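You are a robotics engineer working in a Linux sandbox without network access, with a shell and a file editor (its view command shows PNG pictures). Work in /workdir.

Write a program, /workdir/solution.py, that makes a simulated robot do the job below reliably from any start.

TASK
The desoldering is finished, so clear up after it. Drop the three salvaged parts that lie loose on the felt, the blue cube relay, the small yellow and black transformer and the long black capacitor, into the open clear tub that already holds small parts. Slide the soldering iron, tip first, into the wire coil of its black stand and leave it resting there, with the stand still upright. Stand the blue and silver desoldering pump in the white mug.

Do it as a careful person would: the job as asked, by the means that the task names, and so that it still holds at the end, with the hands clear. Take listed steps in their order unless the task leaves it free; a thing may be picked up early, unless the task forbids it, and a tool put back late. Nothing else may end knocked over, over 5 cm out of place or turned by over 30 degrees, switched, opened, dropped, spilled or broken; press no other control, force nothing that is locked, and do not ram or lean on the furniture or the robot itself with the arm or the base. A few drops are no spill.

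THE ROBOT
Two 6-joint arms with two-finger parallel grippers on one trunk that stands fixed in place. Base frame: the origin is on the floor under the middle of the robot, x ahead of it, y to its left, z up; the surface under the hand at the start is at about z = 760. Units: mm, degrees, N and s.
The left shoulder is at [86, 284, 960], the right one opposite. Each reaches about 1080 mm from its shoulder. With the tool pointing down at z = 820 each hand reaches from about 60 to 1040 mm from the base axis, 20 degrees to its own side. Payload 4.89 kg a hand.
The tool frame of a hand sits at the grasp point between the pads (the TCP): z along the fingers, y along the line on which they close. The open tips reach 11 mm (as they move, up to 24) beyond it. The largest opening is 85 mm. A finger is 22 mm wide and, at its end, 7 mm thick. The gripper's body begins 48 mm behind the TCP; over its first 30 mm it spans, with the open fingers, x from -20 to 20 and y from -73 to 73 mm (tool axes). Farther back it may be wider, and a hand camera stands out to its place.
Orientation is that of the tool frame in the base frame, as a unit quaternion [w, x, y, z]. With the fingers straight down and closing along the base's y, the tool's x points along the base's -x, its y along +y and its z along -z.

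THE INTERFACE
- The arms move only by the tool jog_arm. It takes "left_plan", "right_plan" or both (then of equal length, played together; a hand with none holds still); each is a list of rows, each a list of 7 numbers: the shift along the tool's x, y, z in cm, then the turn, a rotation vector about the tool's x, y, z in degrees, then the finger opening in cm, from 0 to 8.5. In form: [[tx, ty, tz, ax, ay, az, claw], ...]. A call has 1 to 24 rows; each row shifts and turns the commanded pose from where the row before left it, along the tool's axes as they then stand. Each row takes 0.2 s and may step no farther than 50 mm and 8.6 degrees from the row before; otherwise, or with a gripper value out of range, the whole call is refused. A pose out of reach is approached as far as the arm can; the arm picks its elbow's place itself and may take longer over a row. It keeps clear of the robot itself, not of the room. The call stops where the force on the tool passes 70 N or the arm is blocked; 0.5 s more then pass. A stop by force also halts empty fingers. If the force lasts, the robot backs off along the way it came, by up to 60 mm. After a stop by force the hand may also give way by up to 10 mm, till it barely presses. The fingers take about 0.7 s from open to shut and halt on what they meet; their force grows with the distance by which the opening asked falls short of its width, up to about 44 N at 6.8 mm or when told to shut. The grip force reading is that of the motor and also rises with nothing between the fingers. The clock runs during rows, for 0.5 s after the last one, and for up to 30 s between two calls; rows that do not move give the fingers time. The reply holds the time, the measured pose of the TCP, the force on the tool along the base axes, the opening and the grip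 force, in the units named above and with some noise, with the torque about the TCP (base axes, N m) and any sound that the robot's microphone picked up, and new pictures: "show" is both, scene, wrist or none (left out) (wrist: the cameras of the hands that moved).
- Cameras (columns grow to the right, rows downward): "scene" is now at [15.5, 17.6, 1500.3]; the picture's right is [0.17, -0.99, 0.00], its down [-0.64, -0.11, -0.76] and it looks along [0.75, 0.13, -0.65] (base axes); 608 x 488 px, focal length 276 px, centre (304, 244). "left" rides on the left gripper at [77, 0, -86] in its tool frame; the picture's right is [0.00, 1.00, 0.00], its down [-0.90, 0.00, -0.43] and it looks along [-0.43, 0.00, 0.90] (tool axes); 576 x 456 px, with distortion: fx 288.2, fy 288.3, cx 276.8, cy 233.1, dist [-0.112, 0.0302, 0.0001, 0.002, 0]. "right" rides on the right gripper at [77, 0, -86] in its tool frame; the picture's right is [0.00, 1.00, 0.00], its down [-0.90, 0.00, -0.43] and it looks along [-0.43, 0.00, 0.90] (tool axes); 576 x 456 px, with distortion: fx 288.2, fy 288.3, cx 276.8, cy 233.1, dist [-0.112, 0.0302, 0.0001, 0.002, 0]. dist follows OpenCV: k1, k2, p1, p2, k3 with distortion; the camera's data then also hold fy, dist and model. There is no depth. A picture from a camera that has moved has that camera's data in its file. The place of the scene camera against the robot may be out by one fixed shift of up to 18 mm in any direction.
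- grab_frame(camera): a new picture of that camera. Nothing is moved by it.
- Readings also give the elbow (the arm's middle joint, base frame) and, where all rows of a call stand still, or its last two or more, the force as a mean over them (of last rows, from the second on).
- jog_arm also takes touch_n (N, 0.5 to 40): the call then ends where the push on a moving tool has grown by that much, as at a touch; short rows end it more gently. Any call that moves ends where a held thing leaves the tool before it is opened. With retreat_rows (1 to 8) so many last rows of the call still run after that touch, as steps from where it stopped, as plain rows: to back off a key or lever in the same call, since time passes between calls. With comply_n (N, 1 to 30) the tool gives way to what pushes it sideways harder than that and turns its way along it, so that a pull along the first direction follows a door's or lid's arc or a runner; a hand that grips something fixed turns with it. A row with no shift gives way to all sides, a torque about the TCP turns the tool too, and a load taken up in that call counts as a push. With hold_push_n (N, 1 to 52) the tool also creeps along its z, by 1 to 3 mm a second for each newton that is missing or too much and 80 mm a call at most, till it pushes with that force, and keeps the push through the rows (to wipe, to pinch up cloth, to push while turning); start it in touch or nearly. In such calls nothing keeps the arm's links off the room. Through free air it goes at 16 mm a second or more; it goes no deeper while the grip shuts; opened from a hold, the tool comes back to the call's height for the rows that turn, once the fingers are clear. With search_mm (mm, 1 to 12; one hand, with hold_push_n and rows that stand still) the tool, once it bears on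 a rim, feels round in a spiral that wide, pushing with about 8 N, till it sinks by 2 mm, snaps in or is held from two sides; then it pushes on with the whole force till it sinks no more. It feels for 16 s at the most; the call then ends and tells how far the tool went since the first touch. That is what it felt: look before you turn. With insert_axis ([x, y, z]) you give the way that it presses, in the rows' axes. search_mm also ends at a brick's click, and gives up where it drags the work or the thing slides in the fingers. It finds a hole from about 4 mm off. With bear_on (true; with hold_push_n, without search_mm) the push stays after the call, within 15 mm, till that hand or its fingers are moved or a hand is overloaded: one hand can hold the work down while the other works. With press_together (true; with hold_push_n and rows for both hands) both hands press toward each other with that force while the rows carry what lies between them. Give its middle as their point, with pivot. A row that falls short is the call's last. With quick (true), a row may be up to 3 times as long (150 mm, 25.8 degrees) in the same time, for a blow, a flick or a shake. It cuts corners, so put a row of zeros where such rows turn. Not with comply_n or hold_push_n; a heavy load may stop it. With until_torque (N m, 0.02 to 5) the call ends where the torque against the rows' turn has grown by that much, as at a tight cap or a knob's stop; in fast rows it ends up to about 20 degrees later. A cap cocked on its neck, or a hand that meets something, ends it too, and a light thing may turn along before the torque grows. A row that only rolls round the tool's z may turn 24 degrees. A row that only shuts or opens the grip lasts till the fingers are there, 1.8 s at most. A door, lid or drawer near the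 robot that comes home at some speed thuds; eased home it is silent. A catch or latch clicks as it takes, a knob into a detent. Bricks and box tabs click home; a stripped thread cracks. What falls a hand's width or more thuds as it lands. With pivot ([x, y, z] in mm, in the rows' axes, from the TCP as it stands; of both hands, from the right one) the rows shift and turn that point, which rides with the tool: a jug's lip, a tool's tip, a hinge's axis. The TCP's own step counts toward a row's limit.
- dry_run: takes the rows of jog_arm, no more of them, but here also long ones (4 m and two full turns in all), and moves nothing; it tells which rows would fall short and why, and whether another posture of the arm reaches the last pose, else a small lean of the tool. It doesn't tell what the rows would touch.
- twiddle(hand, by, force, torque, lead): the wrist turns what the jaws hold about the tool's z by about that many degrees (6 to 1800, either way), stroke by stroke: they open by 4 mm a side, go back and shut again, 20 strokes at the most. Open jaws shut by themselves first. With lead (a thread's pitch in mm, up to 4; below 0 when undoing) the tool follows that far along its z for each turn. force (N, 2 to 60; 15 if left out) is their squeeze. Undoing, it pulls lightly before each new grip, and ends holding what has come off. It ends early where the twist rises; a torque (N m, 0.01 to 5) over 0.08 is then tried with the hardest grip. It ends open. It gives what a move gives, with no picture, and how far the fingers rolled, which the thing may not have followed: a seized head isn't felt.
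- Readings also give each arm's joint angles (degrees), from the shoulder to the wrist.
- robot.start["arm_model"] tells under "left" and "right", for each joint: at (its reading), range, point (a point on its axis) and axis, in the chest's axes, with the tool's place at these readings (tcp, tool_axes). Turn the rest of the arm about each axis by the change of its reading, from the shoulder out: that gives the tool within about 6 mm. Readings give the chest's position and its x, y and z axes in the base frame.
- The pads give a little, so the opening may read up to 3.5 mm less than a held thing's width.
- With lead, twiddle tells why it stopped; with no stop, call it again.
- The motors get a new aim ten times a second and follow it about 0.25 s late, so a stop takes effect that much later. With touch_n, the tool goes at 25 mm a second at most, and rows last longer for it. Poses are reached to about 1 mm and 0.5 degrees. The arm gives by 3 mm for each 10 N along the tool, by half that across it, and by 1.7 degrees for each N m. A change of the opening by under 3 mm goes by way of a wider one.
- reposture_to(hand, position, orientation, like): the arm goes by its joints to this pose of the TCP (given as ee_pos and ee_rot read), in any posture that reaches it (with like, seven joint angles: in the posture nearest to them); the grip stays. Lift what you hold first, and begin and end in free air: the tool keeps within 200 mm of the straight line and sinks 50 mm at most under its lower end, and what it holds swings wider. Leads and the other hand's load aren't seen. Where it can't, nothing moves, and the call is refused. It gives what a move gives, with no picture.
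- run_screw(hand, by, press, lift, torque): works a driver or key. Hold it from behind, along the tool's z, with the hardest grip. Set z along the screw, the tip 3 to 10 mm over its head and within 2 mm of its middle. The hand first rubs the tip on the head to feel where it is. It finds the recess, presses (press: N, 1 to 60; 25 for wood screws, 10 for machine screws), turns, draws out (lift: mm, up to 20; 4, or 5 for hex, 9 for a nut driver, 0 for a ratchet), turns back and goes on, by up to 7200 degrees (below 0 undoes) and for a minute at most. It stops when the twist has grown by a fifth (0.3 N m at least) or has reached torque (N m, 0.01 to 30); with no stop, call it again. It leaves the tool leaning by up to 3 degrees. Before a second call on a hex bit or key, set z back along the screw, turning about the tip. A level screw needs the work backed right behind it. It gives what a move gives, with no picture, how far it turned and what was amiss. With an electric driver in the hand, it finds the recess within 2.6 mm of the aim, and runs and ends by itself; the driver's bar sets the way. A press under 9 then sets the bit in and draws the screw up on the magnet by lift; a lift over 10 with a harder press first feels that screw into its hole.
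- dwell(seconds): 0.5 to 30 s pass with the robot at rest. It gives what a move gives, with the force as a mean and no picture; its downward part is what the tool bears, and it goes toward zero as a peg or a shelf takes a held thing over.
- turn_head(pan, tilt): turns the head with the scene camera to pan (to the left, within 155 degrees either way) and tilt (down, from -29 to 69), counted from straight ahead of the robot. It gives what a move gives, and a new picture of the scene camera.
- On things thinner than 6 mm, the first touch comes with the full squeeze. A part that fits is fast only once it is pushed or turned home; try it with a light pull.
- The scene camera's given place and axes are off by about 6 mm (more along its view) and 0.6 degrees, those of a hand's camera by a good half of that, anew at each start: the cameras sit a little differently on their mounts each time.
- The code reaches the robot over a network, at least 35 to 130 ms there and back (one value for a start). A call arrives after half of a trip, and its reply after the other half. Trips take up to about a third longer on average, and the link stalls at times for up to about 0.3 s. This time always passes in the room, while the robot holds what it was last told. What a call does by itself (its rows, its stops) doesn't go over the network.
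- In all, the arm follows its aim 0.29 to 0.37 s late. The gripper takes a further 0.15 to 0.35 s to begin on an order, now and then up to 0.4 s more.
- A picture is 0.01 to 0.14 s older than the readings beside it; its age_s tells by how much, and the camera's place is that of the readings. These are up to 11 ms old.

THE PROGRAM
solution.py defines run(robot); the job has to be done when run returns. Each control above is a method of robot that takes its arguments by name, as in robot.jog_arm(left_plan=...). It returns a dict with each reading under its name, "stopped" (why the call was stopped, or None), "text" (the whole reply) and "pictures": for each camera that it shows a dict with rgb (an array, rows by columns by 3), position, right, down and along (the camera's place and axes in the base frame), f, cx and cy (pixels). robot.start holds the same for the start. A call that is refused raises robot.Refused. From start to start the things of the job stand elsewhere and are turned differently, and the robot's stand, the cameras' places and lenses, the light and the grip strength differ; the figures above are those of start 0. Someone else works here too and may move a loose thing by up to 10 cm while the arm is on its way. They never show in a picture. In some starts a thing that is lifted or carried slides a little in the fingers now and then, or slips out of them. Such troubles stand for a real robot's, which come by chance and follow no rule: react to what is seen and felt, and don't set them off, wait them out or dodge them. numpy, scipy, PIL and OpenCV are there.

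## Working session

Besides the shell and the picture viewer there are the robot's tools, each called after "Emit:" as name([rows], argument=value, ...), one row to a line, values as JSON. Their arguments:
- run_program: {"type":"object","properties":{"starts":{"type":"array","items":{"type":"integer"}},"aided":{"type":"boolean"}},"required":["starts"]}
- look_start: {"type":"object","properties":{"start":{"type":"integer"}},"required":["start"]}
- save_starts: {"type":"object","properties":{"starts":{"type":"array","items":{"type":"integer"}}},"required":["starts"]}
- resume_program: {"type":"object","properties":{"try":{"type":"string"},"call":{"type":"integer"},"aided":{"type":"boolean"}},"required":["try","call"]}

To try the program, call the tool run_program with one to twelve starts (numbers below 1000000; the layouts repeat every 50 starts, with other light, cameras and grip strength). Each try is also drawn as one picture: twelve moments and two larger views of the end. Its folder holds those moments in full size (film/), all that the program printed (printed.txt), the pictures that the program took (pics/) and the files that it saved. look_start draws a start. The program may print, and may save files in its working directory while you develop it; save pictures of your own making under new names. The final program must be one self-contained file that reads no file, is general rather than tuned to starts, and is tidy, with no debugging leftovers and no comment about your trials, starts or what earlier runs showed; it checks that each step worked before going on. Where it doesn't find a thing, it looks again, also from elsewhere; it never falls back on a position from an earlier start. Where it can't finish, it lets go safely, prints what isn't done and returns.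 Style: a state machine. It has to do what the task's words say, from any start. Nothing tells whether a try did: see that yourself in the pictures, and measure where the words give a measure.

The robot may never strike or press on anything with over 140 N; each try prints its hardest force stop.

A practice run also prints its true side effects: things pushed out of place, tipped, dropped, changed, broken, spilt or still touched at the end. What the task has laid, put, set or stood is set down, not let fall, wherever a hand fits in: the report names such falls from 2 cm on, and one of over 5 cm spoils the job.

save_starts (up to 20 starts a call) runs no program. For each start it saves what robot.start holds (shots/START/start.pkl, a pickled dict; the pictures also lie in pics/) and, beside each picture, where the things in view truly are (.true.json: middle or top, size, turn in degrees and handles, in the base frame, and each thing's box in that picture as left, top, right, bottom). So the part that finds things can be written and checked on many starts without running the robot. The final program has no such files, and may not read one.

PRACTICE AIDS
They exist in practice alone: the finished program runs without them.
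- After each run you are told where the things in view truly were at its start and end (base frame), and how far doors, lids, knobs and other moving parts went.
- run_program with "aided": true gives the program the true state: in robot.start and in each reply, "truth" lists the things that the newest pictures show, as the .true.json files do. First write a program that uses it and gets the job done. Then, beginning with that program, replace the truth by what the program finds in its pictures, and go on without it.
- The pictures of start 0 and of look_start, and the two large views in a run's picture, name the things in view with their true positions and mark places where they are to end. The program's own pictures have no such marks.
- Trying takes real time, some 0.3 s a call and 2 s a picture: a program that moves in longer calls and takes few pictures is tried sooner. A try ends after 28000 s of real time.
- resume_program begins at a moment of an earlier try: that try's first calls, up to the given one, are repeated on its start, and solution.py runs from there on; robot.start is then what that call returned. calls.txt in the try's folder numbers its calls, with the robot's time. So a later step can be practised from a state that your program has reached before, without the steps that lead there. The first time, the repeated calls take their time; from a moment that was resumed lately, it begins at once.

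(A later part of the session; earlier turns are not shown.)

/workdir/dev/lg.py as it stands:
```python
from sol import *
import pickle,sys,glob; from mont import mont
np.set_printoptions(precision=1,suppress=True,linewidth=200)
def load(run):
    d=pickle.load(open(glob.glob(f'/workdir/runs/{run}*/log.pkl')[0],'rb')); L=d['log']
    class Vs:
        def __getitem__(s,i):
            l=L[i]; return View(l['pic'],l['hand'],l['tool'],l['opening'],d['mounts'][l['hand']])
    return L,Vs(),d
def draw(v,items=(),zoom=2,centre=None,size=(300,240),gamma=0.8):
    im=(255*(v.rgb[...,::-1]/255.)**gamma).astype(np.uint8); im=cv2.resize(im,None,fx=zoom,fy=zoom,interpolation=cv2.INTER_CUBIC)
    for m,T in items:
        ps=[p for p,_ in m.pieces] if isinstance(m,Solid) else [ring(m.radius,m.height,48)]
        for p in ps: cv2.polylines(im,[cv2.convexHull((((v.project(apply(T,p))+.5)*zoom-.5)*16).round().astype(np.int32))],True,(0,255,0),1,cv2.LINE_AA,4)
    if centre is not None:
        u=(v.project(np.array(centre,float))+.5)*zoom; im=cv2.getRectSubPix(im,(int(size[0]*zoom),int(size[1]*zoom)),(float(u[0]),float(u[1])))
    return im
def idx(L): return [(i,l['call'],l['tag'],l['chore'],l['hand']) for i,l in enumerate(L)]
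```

```bash
cd /workdir && cat src/g_chores.py && cat dev/trace.py dev/sum.sh dev/tr.sh dev/sh.py dev/crop.py
```

```text
# ---------------------------------------------------------------- the chores

def pinch(point, R, width, opening):
    """The tool pose, turned like R, that closes on a point with the fingertips just off the felt."""
    tips = TABLE + 2.0 + 11.0 * abs(R[2, 0]) + (opening / 2 + 6.0) * abs(R[2, 1])
    return shift(*point) @ R @ shift(z=(point[2] - tips) / -R[2, 2] - finger_reach(width))


class Chore:
    """One thing and its target."""
    touch = 2.2

    def passage(self, seat, way_out, place):
        """The tool's poses before, at and after the seat in a target at `place`."""
        return [shift(*self.stops[0] * way_out) @ seat, seat, self.retreat(seat, way_out)]

    def arrived(self, short, met):
        """Whether the thing is in its target, this far short of the seat and having met something or not."""
        return short < self.slack

    def over_target(self, places):
        """Whether the thing was last known to be at or over its target."""
        offset = apply(places[self.thing], self.thing.middle) - places[self.target][:3, 3]
        return np.hypot(*offset[:2]) < self.spread


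class PartChore(Chore):
    """A loose part goes into the tub, to its own side of it if there is room."""
    target, spread, lift, loosen, step_over = TUB, 50.0, 60.0, 8.0, 3.0
    stops, slack, beyond = (70.0,), 25.0, 0.0

    def __init__(self, thing, width, turns, rolls, side):
        self.thing, self.text, self.turns, self.rolls = thing, f'the {thing.name} into the tub', turns, rolls
        self.width, self.narrowest, self.opening = width, width - 6, width + 16
        self.spots = ((0, 12 * heading(side)), (8, np.zeros(3)))
        self.leans = [((abs(pitch) + abs(roll)) / 3, downward(yaw, pitch, roll))
                      for yaw, pitch, roll in box(range(0, 360, 20), range(-36, 37, 12), (0, -12, 12, -24, 24))]

    def grips(self, T):
        """Pairs (cost, tool pose) for taking the thing where it lies."""
        point = apply(T, self.thing.middle)
        return [(max(pitch / 3, -pitch / 1.5) + abs(skew) + 1.5 * abs(roll),
                 pinch(point, downward(yaw_of(T) + yaw + skew, pitch, roll), self.width, self.opening))
                for yaw, skew, pitch, roll in box(self.turns, range(-30, 31, 10), range(-24, 49, 8), self.rolls)]

    def seats(self, place, hold):
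        """Triples (cost, tool pose at the end, way out) for bringing the thing to a target at `place`."""
        back = shift(*-apply(hold, self.thing.middle))
        return [(cost + extra + (height - 27) * 1.2,
                 shift(*place[:3, 3] + spot + height * UP + (62 - height) * R[:3, 2] * (1, 1, 0)) @ R @ back,
                 unit(UP - R[:3, 2]))
                for cost, R in self.leans for extra, spot in self.spots for height in (27, 36, 46)]

    def retreat(self, seat, way_out):
        return shift(*self.stops[0] * way_out) @ seat


class RodChore(Chore):
    """A long tool is taken from above, with the fingers slanted towards its front end."""
    opening, spread, lift, loosen, step_over = 36.0, 160.0, 110.0, 20.0, 5.0

    def grips(self, T):
        grips = []
        for cost, station, most in self.stations:
            point = apply(T, (station, 0, 0))
            grips += [(cost + (most - slant) / 3, pinch(point, downward(yaw_of(T) + 180, slant), self.width, 0))
                      for slant in range(most, -16, -12)]
            grips += [(cost + 14 + (most - slant) / 3, pinch(point, downward(yaw_of(T), -slant), self.width, 0))
                      for slant in (24, 12, 0, -12)]
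        return grips

    def retreat(self, seat, way_out):
        return seat @ shift(z=-60)


class IronChore(RodChore):
    """The iron's seat is where its grip meets the collar; from there it is worked home, up to its white ring."""
    thing, target, text = IRON, STAND, 'the soldering iron into its stand'
    width, narrowest, stations = 18.5, 14.0, ((0, 132, 42), (3, 120, 42), (3, 145, 42))
    DEPTH, HOME, SAG, TWIST = 68.0, 17.0, 8.0, 12.0
    stops, slack, beyond, touch = (DEPTH + 24, 24.0), 12.0, 4.0, 1.5

    def seats(self, place, hold):
        """The grip is a close fit, and slides in freely at these angles about its axis."""
        coil = place @ COIL
        return [(abs(roll) / 6, coil @ shift(-self.DEPTH) @ turn(x=roll) @ inverse(hold), coil[:3, 0])
                for roll in (-67.5, -22.5, 22.5, 67.5)]

    def passage(self, seat, way_out, place):
        coil, home = place @ COIL, shift(*-self.HOME * way_out) @ seat
        twisted = [coil @ turn(x=angle) @ inverse(coil) @ seat for angle in (-self.TWIST, self.TWIST)]
        return super().passage(seat, way_out, place) + [home, self.eased(seat, place), *twisted]

    def wiggles(self):
        """Runs of poses in the iron's own frame: at first still, then on a spiral with a growing twist."""
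        k = np.maximum(np.arange(-5, 151), 0)
        radii, twists = 0.27 * np.sqrt(k), np.clip(k / 8 - 3, 0, self.TWIST) * np.sin(k * np.pi / 8)
        poses = [shift(0, r * np.cos(7 * r), r * np.sin(7 * r)) @ turn(x=a) for r, a in zip(radii, twists)]
        return list(np.reshape(poses, (-1, 6, 4, 4)))

    def eased(self, tool, place):
        """Short of home the iron has play in the coil, and falling through it would tip the light stand over."""
        edge = place @ COIL @ shift(z=-10)
        return edge @ shift(1, 0, -2) @ turn(y=self.SAG) @ inverse(edge) @ tool

    def rests(self, place):
        """Poses in which the thing may rest in a target at `place`."""
        return [place @ COIL @ shift(z=-sag / 4) @ turn(y=sag) @ shift(-self.DEPTH - sunk)
                for sunk, sag in ((self.HOME, 2), (self.HOME / 2, 3), (0, self.SAG / 2), (0, self.SAG))]


class PumpChore(RodChore):
    """The pump is stood on its nozzle, close to leaning on the mug's rim."""
    thing, target, text = PUMP, MUG, 'the desoldering pump into the mug'
    width, narrowest, stations = 21.0, 6.0, ((0, 176, 54), (16, 121, 24))
    FLOOR, LEAN = 8.0, 12.0
    stops, slack, beyond = (112.0,), 12.0, 7.0

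    def seats(self, place, hold):
        return [(abs(roll) / 6, place @ shift(z=self.FLOOR) @ turn(z=yaw) @ turn(y=self.LEAN - 90) @ turn(x=roll)
                 @ inverse(hold), UP) for yaw in range(0, 360, 15) for roll in (0, -40, 40)]

    def arrived(self, short, met):
        return met and short < self.slack

    def rests(self, place):
        """Poses in which the thing may rest in a target at `place`."""
        return [place @ turn(z=yaw) @ shift(24 - 87 * np.tan(np.radians(lean)), 0, self.FLOOR) @ turn(y=lean - 90)
                for lean in (12, 19, 26, 32) for yaw in range(0, 360, 12)]


class AsideChore(PumpChore):
    """A pump that lies on the iron's cord would roll away as the cord rises, so it is first laid beside it."""
    text = 'the desoldering pump off the cord'
# ---- dev tracing
import pickle, time, sys, functools
sys.path.insert(0,'/workdir/dev')
np.set_printoptions(precision=1,suppress=True,linewidth=200)
_LOG=[]; _JOG=[]; _F=open('trace.txt','w'); _T={}; _t0=time.time(); _J={}
def _p(*a): print(f'[{time.time()-_t0:4.0f}|{_J["job"].body.state["time_s"]:5.1f}|c{_J.get("n",0)}]',*a,file=_F,flush=True)
_NAMES={'relay':'blue relay','transformer':'small yellow transformer','capacitor':'long black capacitor','iron':'soldering iron','pump':'blue desoldering pump','stand':'soldering iron stand','tub':'clear parts tub','mug':'mug'}
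def _err(m,T):
    t=_T.get(_NAMES[m.name])
    if t is None or T is None or 'centre' not in t: return ''
    c=np.array(t['centre']); y=t['yaw']
    if m is MUG: c=c-19*heading(y)
    if m is STAND: c=c-13.5*heading(y+90)
    if m is CAPACITOR: y+=90
    mid={'iron':(120.5,0,0),'pump':(104,0,0)}.get(m.name,(0,0,0)); sym=getattr(m,'symmetry',1e-6)
    return 'err',np.r_[(apply(T,mid)-c)[:3 if m.name in('iron','pump') else 2],(yaw_of(T)-y+sym/2)%sym-sym/2],'tilt',t.get('tilt')
class _R:
    def __init__(s,r): s.r=r; s.start=r.start; s.Refused=r.Refused
    def __getattr__(s,n):
        def call(**k):
            _J['n']=_J.get('n',0)+1
            o=getattr(s.r,n)(**k)
            for t in o.get('truth') or []: _T[t['name']]=t
            if n=='grab_frame':
                b=_J['job'].body; h=k['camera']
                _LOG.append(dict(tag=_J.get('state'),hand=h,pic=o['pictures'][h],tool=b.tool(h),opening=b.width(h),truth=o.get('truth'),mount=b.mounts[h],call=_J['n'],hold=_J['job'].hold,chore=_J['job'].chore and _J['job'].chore.thing.name,holder=_J['job'].hand))
            if n=='jog_arm':
                h='left' if 'left_plan' in k else 'right'; f=np.array(o[h+'_contact_force'])
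                _JOG.append(dict(call=_J['n'],hand=h,rows=k[h+'_plan'],pos=o[h+'_ee_pos'],q=o[h+'_joint angles'],f=f,w=o[h+'_width'],stopped=o['stopped'],text=o['text']))
                snd=[l[-70:] for l in o['text'].split('\n') if 'sound' in l.lower() or 'heard' in l.lower() or 'out of reach' in l]
                if o['stopped'] or np.abs(f).max()>3.5 or snd or 'touch_n' in k: _p('  jog',h,np.array(o[h+'_ee_pos']),'F',f,'w',o[h+'_width'],(o['stopped'] or '')[:110],*snd)
            return o
        return call
def _wrap(cls,name,fmt):
    f=getattr(cls,name)
    @functools.wraps(f)
    def g(s,*a,**k):
        o=f(s,*a,**k); t=fmt(s,o,*a,**k)
        if t: _p('  '+name,*t)
        return o
    setattr(cls,name,g)
for _c in (Solid,Vessel):
    _wrap(_c,'find',lambda s,o,*a,**k:(s.name,f'{o[0]:.2f}',None if o[1] is None else np.r_[o[1][:2,3],yaw_of(o[1])],*_err(s,o[1])))
_wrap(Solid,'track',lambda s,o,*a,**k:(s.name,f'{o[0]:.2f}',*_err(s,o[1])))
_note=Bench.note
def _n2(s,m,T):
    if m in s.places and m in (TUB,MUG,STAND) and gap(s.places[m],T)[0]>6: _p('  MOVED',m.name,T[:2,3]-s.places[m][:2,3],*_err(m,T))
    return _note(s,m,T)
Bench.note=_n2
_wrap(Body,'soar',lambda s,o,h,T,*a:(s.tool(h)[:3,3],'from',T[:3,3]))
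_wrap(Job,'carry',lambda s,o:('seat',s.seat[:3,3],'z',s.seat[:3,2]*10))
_wrap(Body,'set_claw',lambda s,o,h,w:(h,round(w),'->',s.width(h)) if w==0 else None)
_wrap(Body,'gaze',lambda s,o,h,p,*a,**k:(h,o,o and (s.tool(h)@s.mounts[h])[:3,3]-p))
_wrap(Job,'best_grip',lambda s,o:(o[0],o[1][:3,3],'yaw',round(yaw_of(o[1])),'pitch',round(np.degrees(np.arcsin(o[1][2,0]))),'roll',round(np.degrees(np.arcsin(o[1][2,1])))))
_wrap(Job,'measure_hold',lambda s,o,*a:('tip',s.hold[:3,3],'axis',np.degrees(np.arcsin(s.hold[2:3,0])),*_err(s.chore.thing,s.body.tool(s.hand)@s.hold)))
def _where():
    j=_J['job']; C=j.bench.places[STAND]@COIL; p=(inverse(C)@j.body.tool(j.hand)@j.hold@shift(68))[:3,3]; return np.array([68-p[0],p[1],p[2]])
_W=[]
_wrap(Body,'jog',lambda s,o,*a,**k:_W.append(_where()) if 'hold_push_n' in k else None)
_wrap(Job,'work_in',lambda s,o:(o.__name__,*[f'{w[0]:.0f}' for w in _W],'uv',_W[-1][1:],_W.clear() or ''))
_wrap(Job,'resting',lambda s,o,*a:(o,))
_wrap(Tool,'fit_free',lambda s,o,V,T,*a:(s.name,f'{s.quality(V,o,False):.2f}','moved',np.array(gap(o,T)),'elev',round(np.degrees(np.arcsin(o[2,0]))),*_err(s,o)))
_lower=Job.lower
def _l(s):
    o=_lower(s)
    if s.chore.thing is IRON: _p('  touch at',_where())
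    return o
_l.__name__='lower'; Job.lower=_l
def _state(name):
    f=getattr(Job,name)
    @functools.wraps(f)
    def g(s):
        _J['state']=name; _p(name.upper(),s.chore.thing.name if s.chore else '')
        try: return f(s)
        except Exception as e: _p('!!',repr(e)); raise
    setattr(Job,name,g)
for _n in 'begin overlook approach grasp set_aside hoist carry align lower work_in back_out release verify recover relocate set_down inspect finish'.split():
    if hasattr(Job,_n): _state(_n)
class _Stop(Exception): pass
def run(robot):
    job=_J['job']=Job(_R(robot))
    try:
        globals()['job']=job; exec(open('/workdir/dev/hook.py').read(),globals()); job.run()
    except _Stop: pass
    finally:
        _p('END'); pickle.dump(dict(log=_LOG,jog=_JOG,mounts=job.body.mounts,height=getattr(job.body.room,'height',None)),open('log.pkl','wb'))
#!/bin/bash
# sum.sh run-glob : short summary of traced runs
for d in /workdir/runs/$1; do echo == $(basename $d); grep -E "soar|touch at|work_in |!!|MOVED|heard|sound|BACK_OUT|SET_DOWN|fit_free.* 0\.[0-5]" $d/trace.txt | sed -e 's/^\[ *[0-9]*| *\([0-9]*\)\.[0-9]|\(c[0-9]*\)\]/\2/' -e 's/  */ /g' | grep -v 'fit_free [a-z]* 0.[6-9]' | cut -c1-150; done
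#!/bin/bash
# tr.sh run from-pattern nlines
f=/workdir/runs/$1/trace.txt
n=$(grep -n -m1 -- "$2" $f | cut -d: -f1)
tail -n +$n $f | head -n $3 | sed -e 's/stopped in row \([0-9]*\) ([a-z]* hand): the force on the tool changed.*/TOUCH \1/' -e 's/^\[ *[0-9]*| *\([0-9]*\)\.[0-9]|\(c[0-9]*\)\]/\2/' -e 's/  */ /g' | cut -c1-140
from lg import *
# sh.py run call call ... [run call ...] : montage of logged views
ims=[];lab=[]
for a in sys.argv[1:]:
    if 'start' in a: L,V,d=load(a); I={l['call']:i for i,l in enumerate(L)}; r=a
    else: ims.append(cv2.resize(draw(V[I[int(a)]],zoom=1),None,fx=.75,fy=.75,interpolation=cv2.INTER_AREA)); lab.append(r[-7:]+' c'+a)
mont(ims,'../view/a.png',3,labels=lab)
from lg import *
# crop.py run name half call... : crops around a thing's true centre
r,name,half=sys.argv[1:4]; half=int(half); L,V,d=load(r); ims=[];lab=[]
c=[]
for l,v in zip(L,V):
    for t in l['truth'] or []:
        if t['name']==name and (not sys.argv[4:] or str(l['call']) in sys.argv[4:]): c.append((np.linalg.norm(v.eye-t['centre']),l['call'],v,np.array(t['centre'])))
for dist,call,v,p in sorted(sorted(c,key=lambda x:x[0])[:8],key=lambda x:x[1]):
    h=int(half*288/dist); u=v.project(p)
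    im=cv2.getRectSubPix(v.rgb[...,::-1].copy(),(2*h,2*h),tuple(map(float,u))); ims.append(cv2.resize(im,(340,340),interpolation=cv2.INTER_CUBIC)); lab.append(f'c{call}')
mont(ims,'../view/a.png',4,labels=lab)
```

```bash
cd /workdir/dev && ./tr.sh 043_start101 "CARRY iron" 70; python sh.py 043_start101 $(python - <<'E'
import pickle
L=pickle.load(open('/workdir/runs/043_start101/log.pkl','rb'))['log']
print(*[l['call'] for l in L if 165<l['call']<232][-9:])
E
)
```

```text
c160 CARRY iron
c162 carry seat [586. 179.6 921. ] z [-7.4 -6.5 -1.5]
c162 ALIGN iron
c164 gaze right True [ -87.5 -209.9 128.4]
c166 measure_hold tip [131.6 0. 1.1] axis [6.8] err [-0. 0.6 0.1 0.5] tilt 76
c166 track stand 0.88 err [1.1 2.9 0.1] tilt 0
c167 LOWER iron
c168 jog left [573.3 188.8 938.6] F [ 0.8 0.3 -1. ] w 18.3 
c170 measure_hold tip [132.2 0. 1.1] axis [6.8] err [ 0.5 0.4 -0.8 0.5] tilt 77
c170 track stand 0.69 err [0.9 0.3 2.6] tilt 0
c173 measure_hold tip [131.6 0. 1.1] axis [6.8] err [ 0.4 0.6 -0.1 0.9] tilt 77
c173 track stand 0.72 err [0.9 0.9 3.7] tilt 0
c175 jog left [577.2 178.3 932.2] F [ 0.6 -0.6 -1.2] w 18.3 
c176 jog left [583.4 174.5 922.2] F [ 0.2 0.2 -0.9] w 18.3 TOUCH 13
c176 touch at [66.3 -0.2 -0.1]
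c176 WORK_IN iron
c197 jog left [589.7 172.1 914.4] F [-1.3 -0.2 3.7] w 18.3 
c201 jog left [590.2 173.1 913.5] F [-1.2 -2.5 4. ] w 18.3 
c211 jog left [590.8 170.7 911.6] F [-0.5 -2.5 4.5] w 18.3 
c215 work_in release 66 66 67 67 67 67 67 67 68 69 68 68 68 67 68 69 70 72 74 76 77 77 77 77 77 76 78 78 78 79 80 80 80 80 80 79 80 81 82 uv
c215 RELEASE iron
c217 VERIFY iron
c219 track stand 0.39 err [4.8 9. 1.4] tilt 0
c219 find stand 0.41 [669.8 136.5 71.3] err [2. 2.9 0.2] tilt 0
c219 resting False
c226 gaze left True [ 17.2 25.2 334.2]
c227 track stand 0.84 err [-1.2 0.6 -0.9] tilt 0
c227 MOVED stand [15.8 -1.7] err [-1.2 0.6 -0.9] tilt 0
c227 fit_free iron 0.94 moved [7.3 2.6] elev 50 err [ -2.8 -0.5 -10.7 1.1] tilt 77
c227 resting True
c227 OVERLOOK pump
c227 best_grip left [747.3 -49.9 787.3] yaw 10 pitch 6 roll 0
c228 jog left [ 779.3 36.1 1015.2] F [-3.6 7. -2.8] w 85.2 
c228 gaze left True [-12.5 29.9 331.7]
c229 find mug 0.67 [545. -33. 0.] err [-0.1 -0.7 -0. ] tilt 0
c229 track stand 0.80 err [-9.7 8.7 -1.4] tilt 8
c229 find tub 0.49 [ 657. -217. 0.] err [ 0. 0. -0.] tilt 0
c229 APPROACH pump
c229 best_grip left [747.3 -49.9 787.3] yaw 10 pitch 6 roll 0
c230 jog left [ 778.7 36.4 1014.5] F [-3.3 9.3 -3.1] w 36.9 
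c231 jog left [768.1 46.8 974.5] F [-8. 24.5 -7.1] w 24.6 stopped in row 14 (left hand): the force on the tool passed its limit at 76 N (the
c231 !! Trouble('stopped in row 14 (left hand): the force on the tool passed its limit at 76 N (the readings are from after the stop); the c
c231 RECOVER pump
c232 jog left [767. 55.9 969. ] F [-4.3 13.2 -2.6] w 43.2 n't take that pose from this posture; short by 0.0 mm and 4.0 degrees)
c232 RELOCATE pump
c233 jog left [765.8 64.7 964.1] F [-7.9 21.5 -5.9] w 82.4 
c234 jog left [ 777.1 16.6 1024.2] F [-10.1 25.3 -9.2] w 85.2 
c235 jog left [ 781.6 27.9 1021.9] F [-2.9 7.8 -2.7] w 85.2 
c236 gaze left True [-13.2 22.9 333.7]
c237 find pump 0.88 [ 923. -18.1 -169.8] err [0.7 0.5 0.5 0.2] tilt 0
c237 OVERLOOK pump
c237 best_grip left [749.8 -49.3 786.3] yaw -170 pitch 0 roll 0
c238 gaze left True [-13.7 26.2 333.6]
c239 find mug 0.65 [545. -33. 0.] err [-0.1 -0.7 -0. ] tilt 0
c239 track stand 0.78 err [-10.2 8.5 -1.4] tilt 8
c239 find tub 0.51 [ 657. -217. 0.] err [ 0. 0. -0.] tilt 0
c239 APPROACH pump
c239 best_grip left [749.8 -49.3 786.3] yaw -170 pitch 0 roll 0
c240 jog left [ 780.2 34.8 1016.4] F [-2.6 4.2 -0.4] w 36.7 
c241 jog left [763.9 28.4 951.8] F [-6.9 23.3 -5. ] w 28.3 stopped in row 10 (left hand): the force on the tool passed its limit at 76 N (th
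c241 !! Trouble('stopped in row 10 (left hand): the force on the tool passed its limit at 76 N (the readings are from after the stop); the c
c241 RECOVER pump
c242 jog left [762.5 38.3 948.8] F [-3.5 9.3 -1.8] w 47.1 n't take that pose from this posture; short by 0.0 mm and 3.0 degrees)
c242 RELOCATE pump
c243 jog left [760.6 44.1 945.3] F [-4.9 12.2 -2.8] w 84.1 
c244 jog left [ 781.7 16.1 1022.2] F [-5.6 15.5 -6.2] w 85.1 
c245 gaze left True [-13.3 19.4 336.3]
c246 find pump 0.87 [ 923.5 -18.7 -169.8] err [ 1.1 -0.2 0.5 0.2] tilt 0
c246 OVERLOOK pump
c246 best_grip left [748.6 -50.2 787.3] yaw 10 pitch 6 roll 0
```

View /workdir/view/a.png

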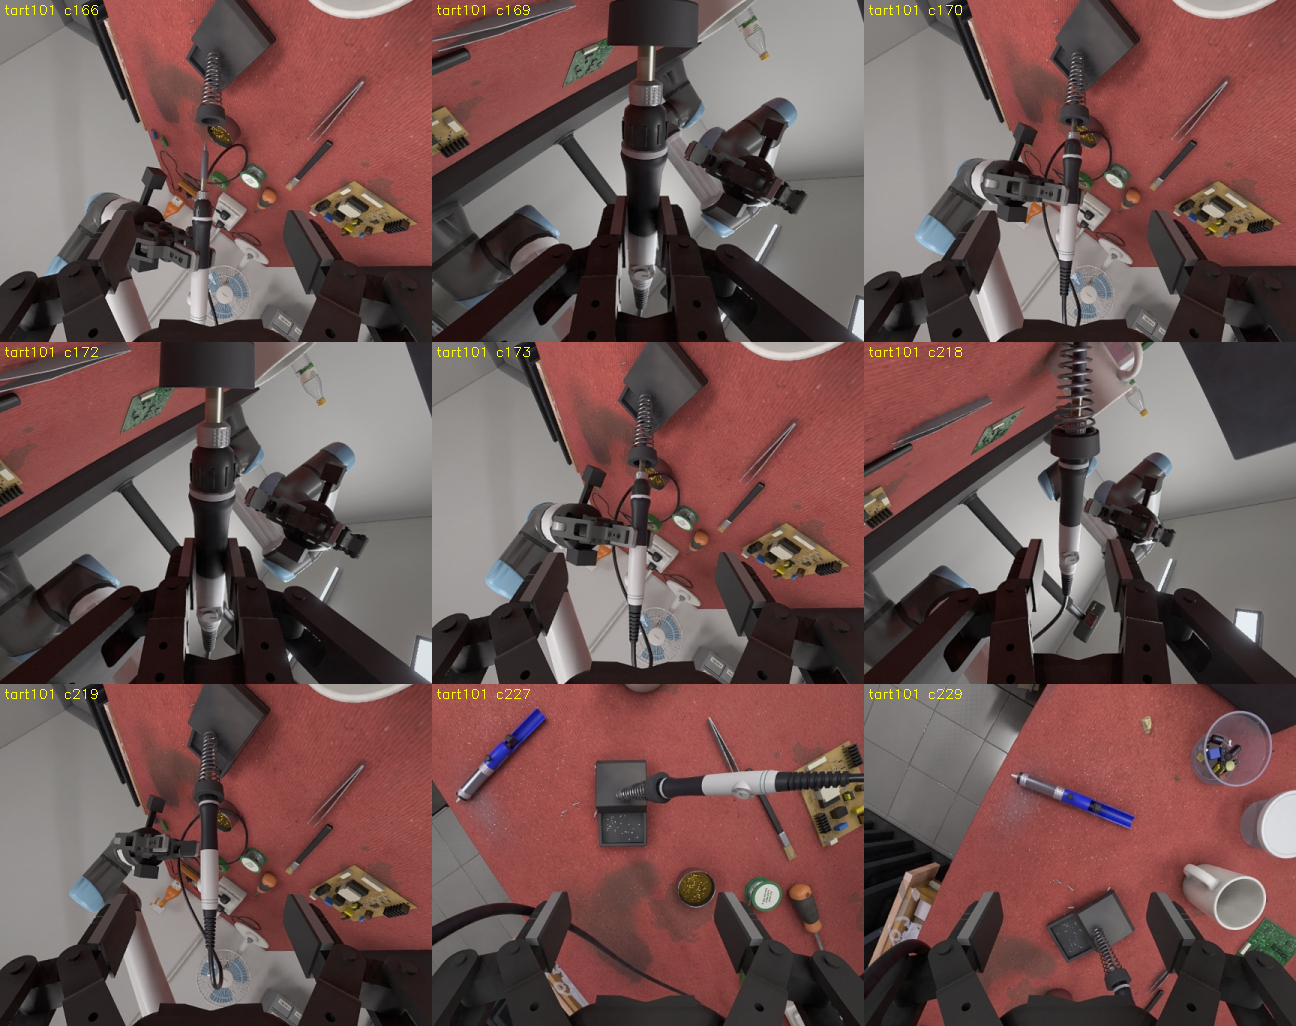

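```bash
cd /workdir/dev && cat lg.py && python - <<'E'
import pickle,numpy as np
np.set_printoptions(precision=0,suppress=True,linewidth=200)
D=pickle.load(open('/workdir/runs/043_start101/log.pkl','rb'))
for j in D['jog']:
    if 215<=j['call']<=229: print(j['call'],j['hand'],len(j['rows']),np.array(j['pos']),np.round(j['f'],1).tolist(),j['w'],np.array(j['q']))
for l in D['log']:
    if l['call']==227:
        for t in l['truth']: print(t['name'],t.get('centre'),t.get('yaw'))
E
grep -n "cord" ../src/d_things.py
```

```text
from sol import *
import pickle,sys,glob; from mont import mont
np.set_printoptions(precision=1,suppress=True,linewidth=200)
def load(run):
    d=pickle.load(open(glob.glob(f'/workdir/runs/{run}*/log.pkl')[0],'rb')); L=d['log']
    class Vs:
        def __getitem__(s,i):
            l=L[i]; return View(l['pic'],l['hand'],l['tool'],l['opening'],d['mounts'][l['hand']])
    return L,Vs(),d
def draw(v,items=(),zoom=2,centre=None,size=(300,240),gamma=0.8):
    im=(255*(v.rgb[...,::-1]/255.)**gamma).astype(np.uint8); im=cv2.resize(im,None,fx=zoom,fy=zoom,interpolation=cv2.INTER_CUBIC)
    for m,T in items:
        ps=[p for p,_ in m.pieces] if isinstance(m,Solid) else [ring(m.radius,m.height,48)]
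        for p in ps: cv2.polylines(im,[cv2.convexHull((((v.project(apply(T,p))+.5)*zoom-.5)*16).round().astype(np.int32))],True,(0,255,0),1,cv2.LINE_AA,4)
    if centre is not None:
        u=(v.project(np.array(centre,float))+.5)*zoom; im=cv2.getRectSubPix(im,(int(size[0]*zoom),int(size[1]*zoom)),(float(u[0]),float(u[1])))
    return im
def idx(L): return [(i,l['call'],l['tag'],l['chore'],l['hand']) for i,l in enumerate(L)]
215 left 6 [593. 167. 912.] [-0.5, -1.2, -0.8] 18.3 [ -6.  51.   0.  69.  36.  46. 147.]
216 left 2 [593. 166. 911.] [0.4, 0.1, 0.1] 38.4 [ -6.  51.   0.  69.  36.  46. 147.]
217 left 4 [630. 212. 915.] [-1.3, -0.5, 0.3] 38.4 [ -9.  56.   0.  60.  31.  49. 147.]
220 right 13 [ 624. -256. 1196.] [-0.3, -0.3, -0.7] 85.3 [ -1.  -1.   0.  91. 111.  80. -42.]
221 right 12 [ 381. -400. 1364.] [0.5, 0.2, -0.8] 85.3 [-21. -16.   0.  69.  52.  90. -21.]
222 right 6 [ 379. -400. 1186.] [-0.2, 0.2, -0.3] 85.3 [-21. -27.   0. 104.  77.  90. -21.]
223 left 2 [630. 213. 915.] [-0.9, -0.6, -0.3] 85.0 [ -9.  56.   0.  60.  31.  49. 147.]
224 left 4 [631. 212. 976.] [0.1, 0.3, -0.2] 85.0 [ -9.  52.   0.  58.  24.  49. 147.]
225 left 18 [633. 211. 964.] [-0.7, -0.6, 0.3] 85.0 [ -4.  39.   0.  66.  59.  63. 104.]
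226 left 18 [ 692.  213. 1018.] [0.1, 0.6, -0.5] 85.0 [ 2. 26.  0. 76. 94. 77. 61.]
228 left 9 [ 779.   36. 1015.] [-3.6, 7.0, -2.8] 85.2 [ 16.  39.   0.  60. 110.  79. 138.]
clear parts tub [657.0, -217.0, 788.0] 163.0
soldering iron [607.0, 166.0, 900.0] 145.0
iron stand coil None 61.0
blue desoldering pump [820.0, -37.0, 770.0] -170.0
mug [564.0, -34.0, 807.0] -5.0
soldering iron stand [669.0, 141.0, 818.0] 61.0
soldering iron heat dial [586.0, 192.0, 947.0] None
soldering iron cord [695.0, 364.0, 941.0] None
brass wool [644.0, 313.0, 781.0] None
brass wool tip cleaner [644.0, 313.0, 775.0] 94.0
tweezers leg [498.0, 136.0, 764.0] None
steel tweezers [492.0, 145.0, 764.0] 90.0
solder wire reel [558.0, 407.0, 774.0] 55.0
black flux brush [469.0, 272.0, 764.0] 93.0
desoldering pump plunger [786.0, -43.0, 774.0] None
desoldering pump release button [825.0, -36.0, 784.0] None
46:    cord_ends = NOTHING
321:IRON.cord_ends = np.array([[284.0, 0, 0, 3]])
```

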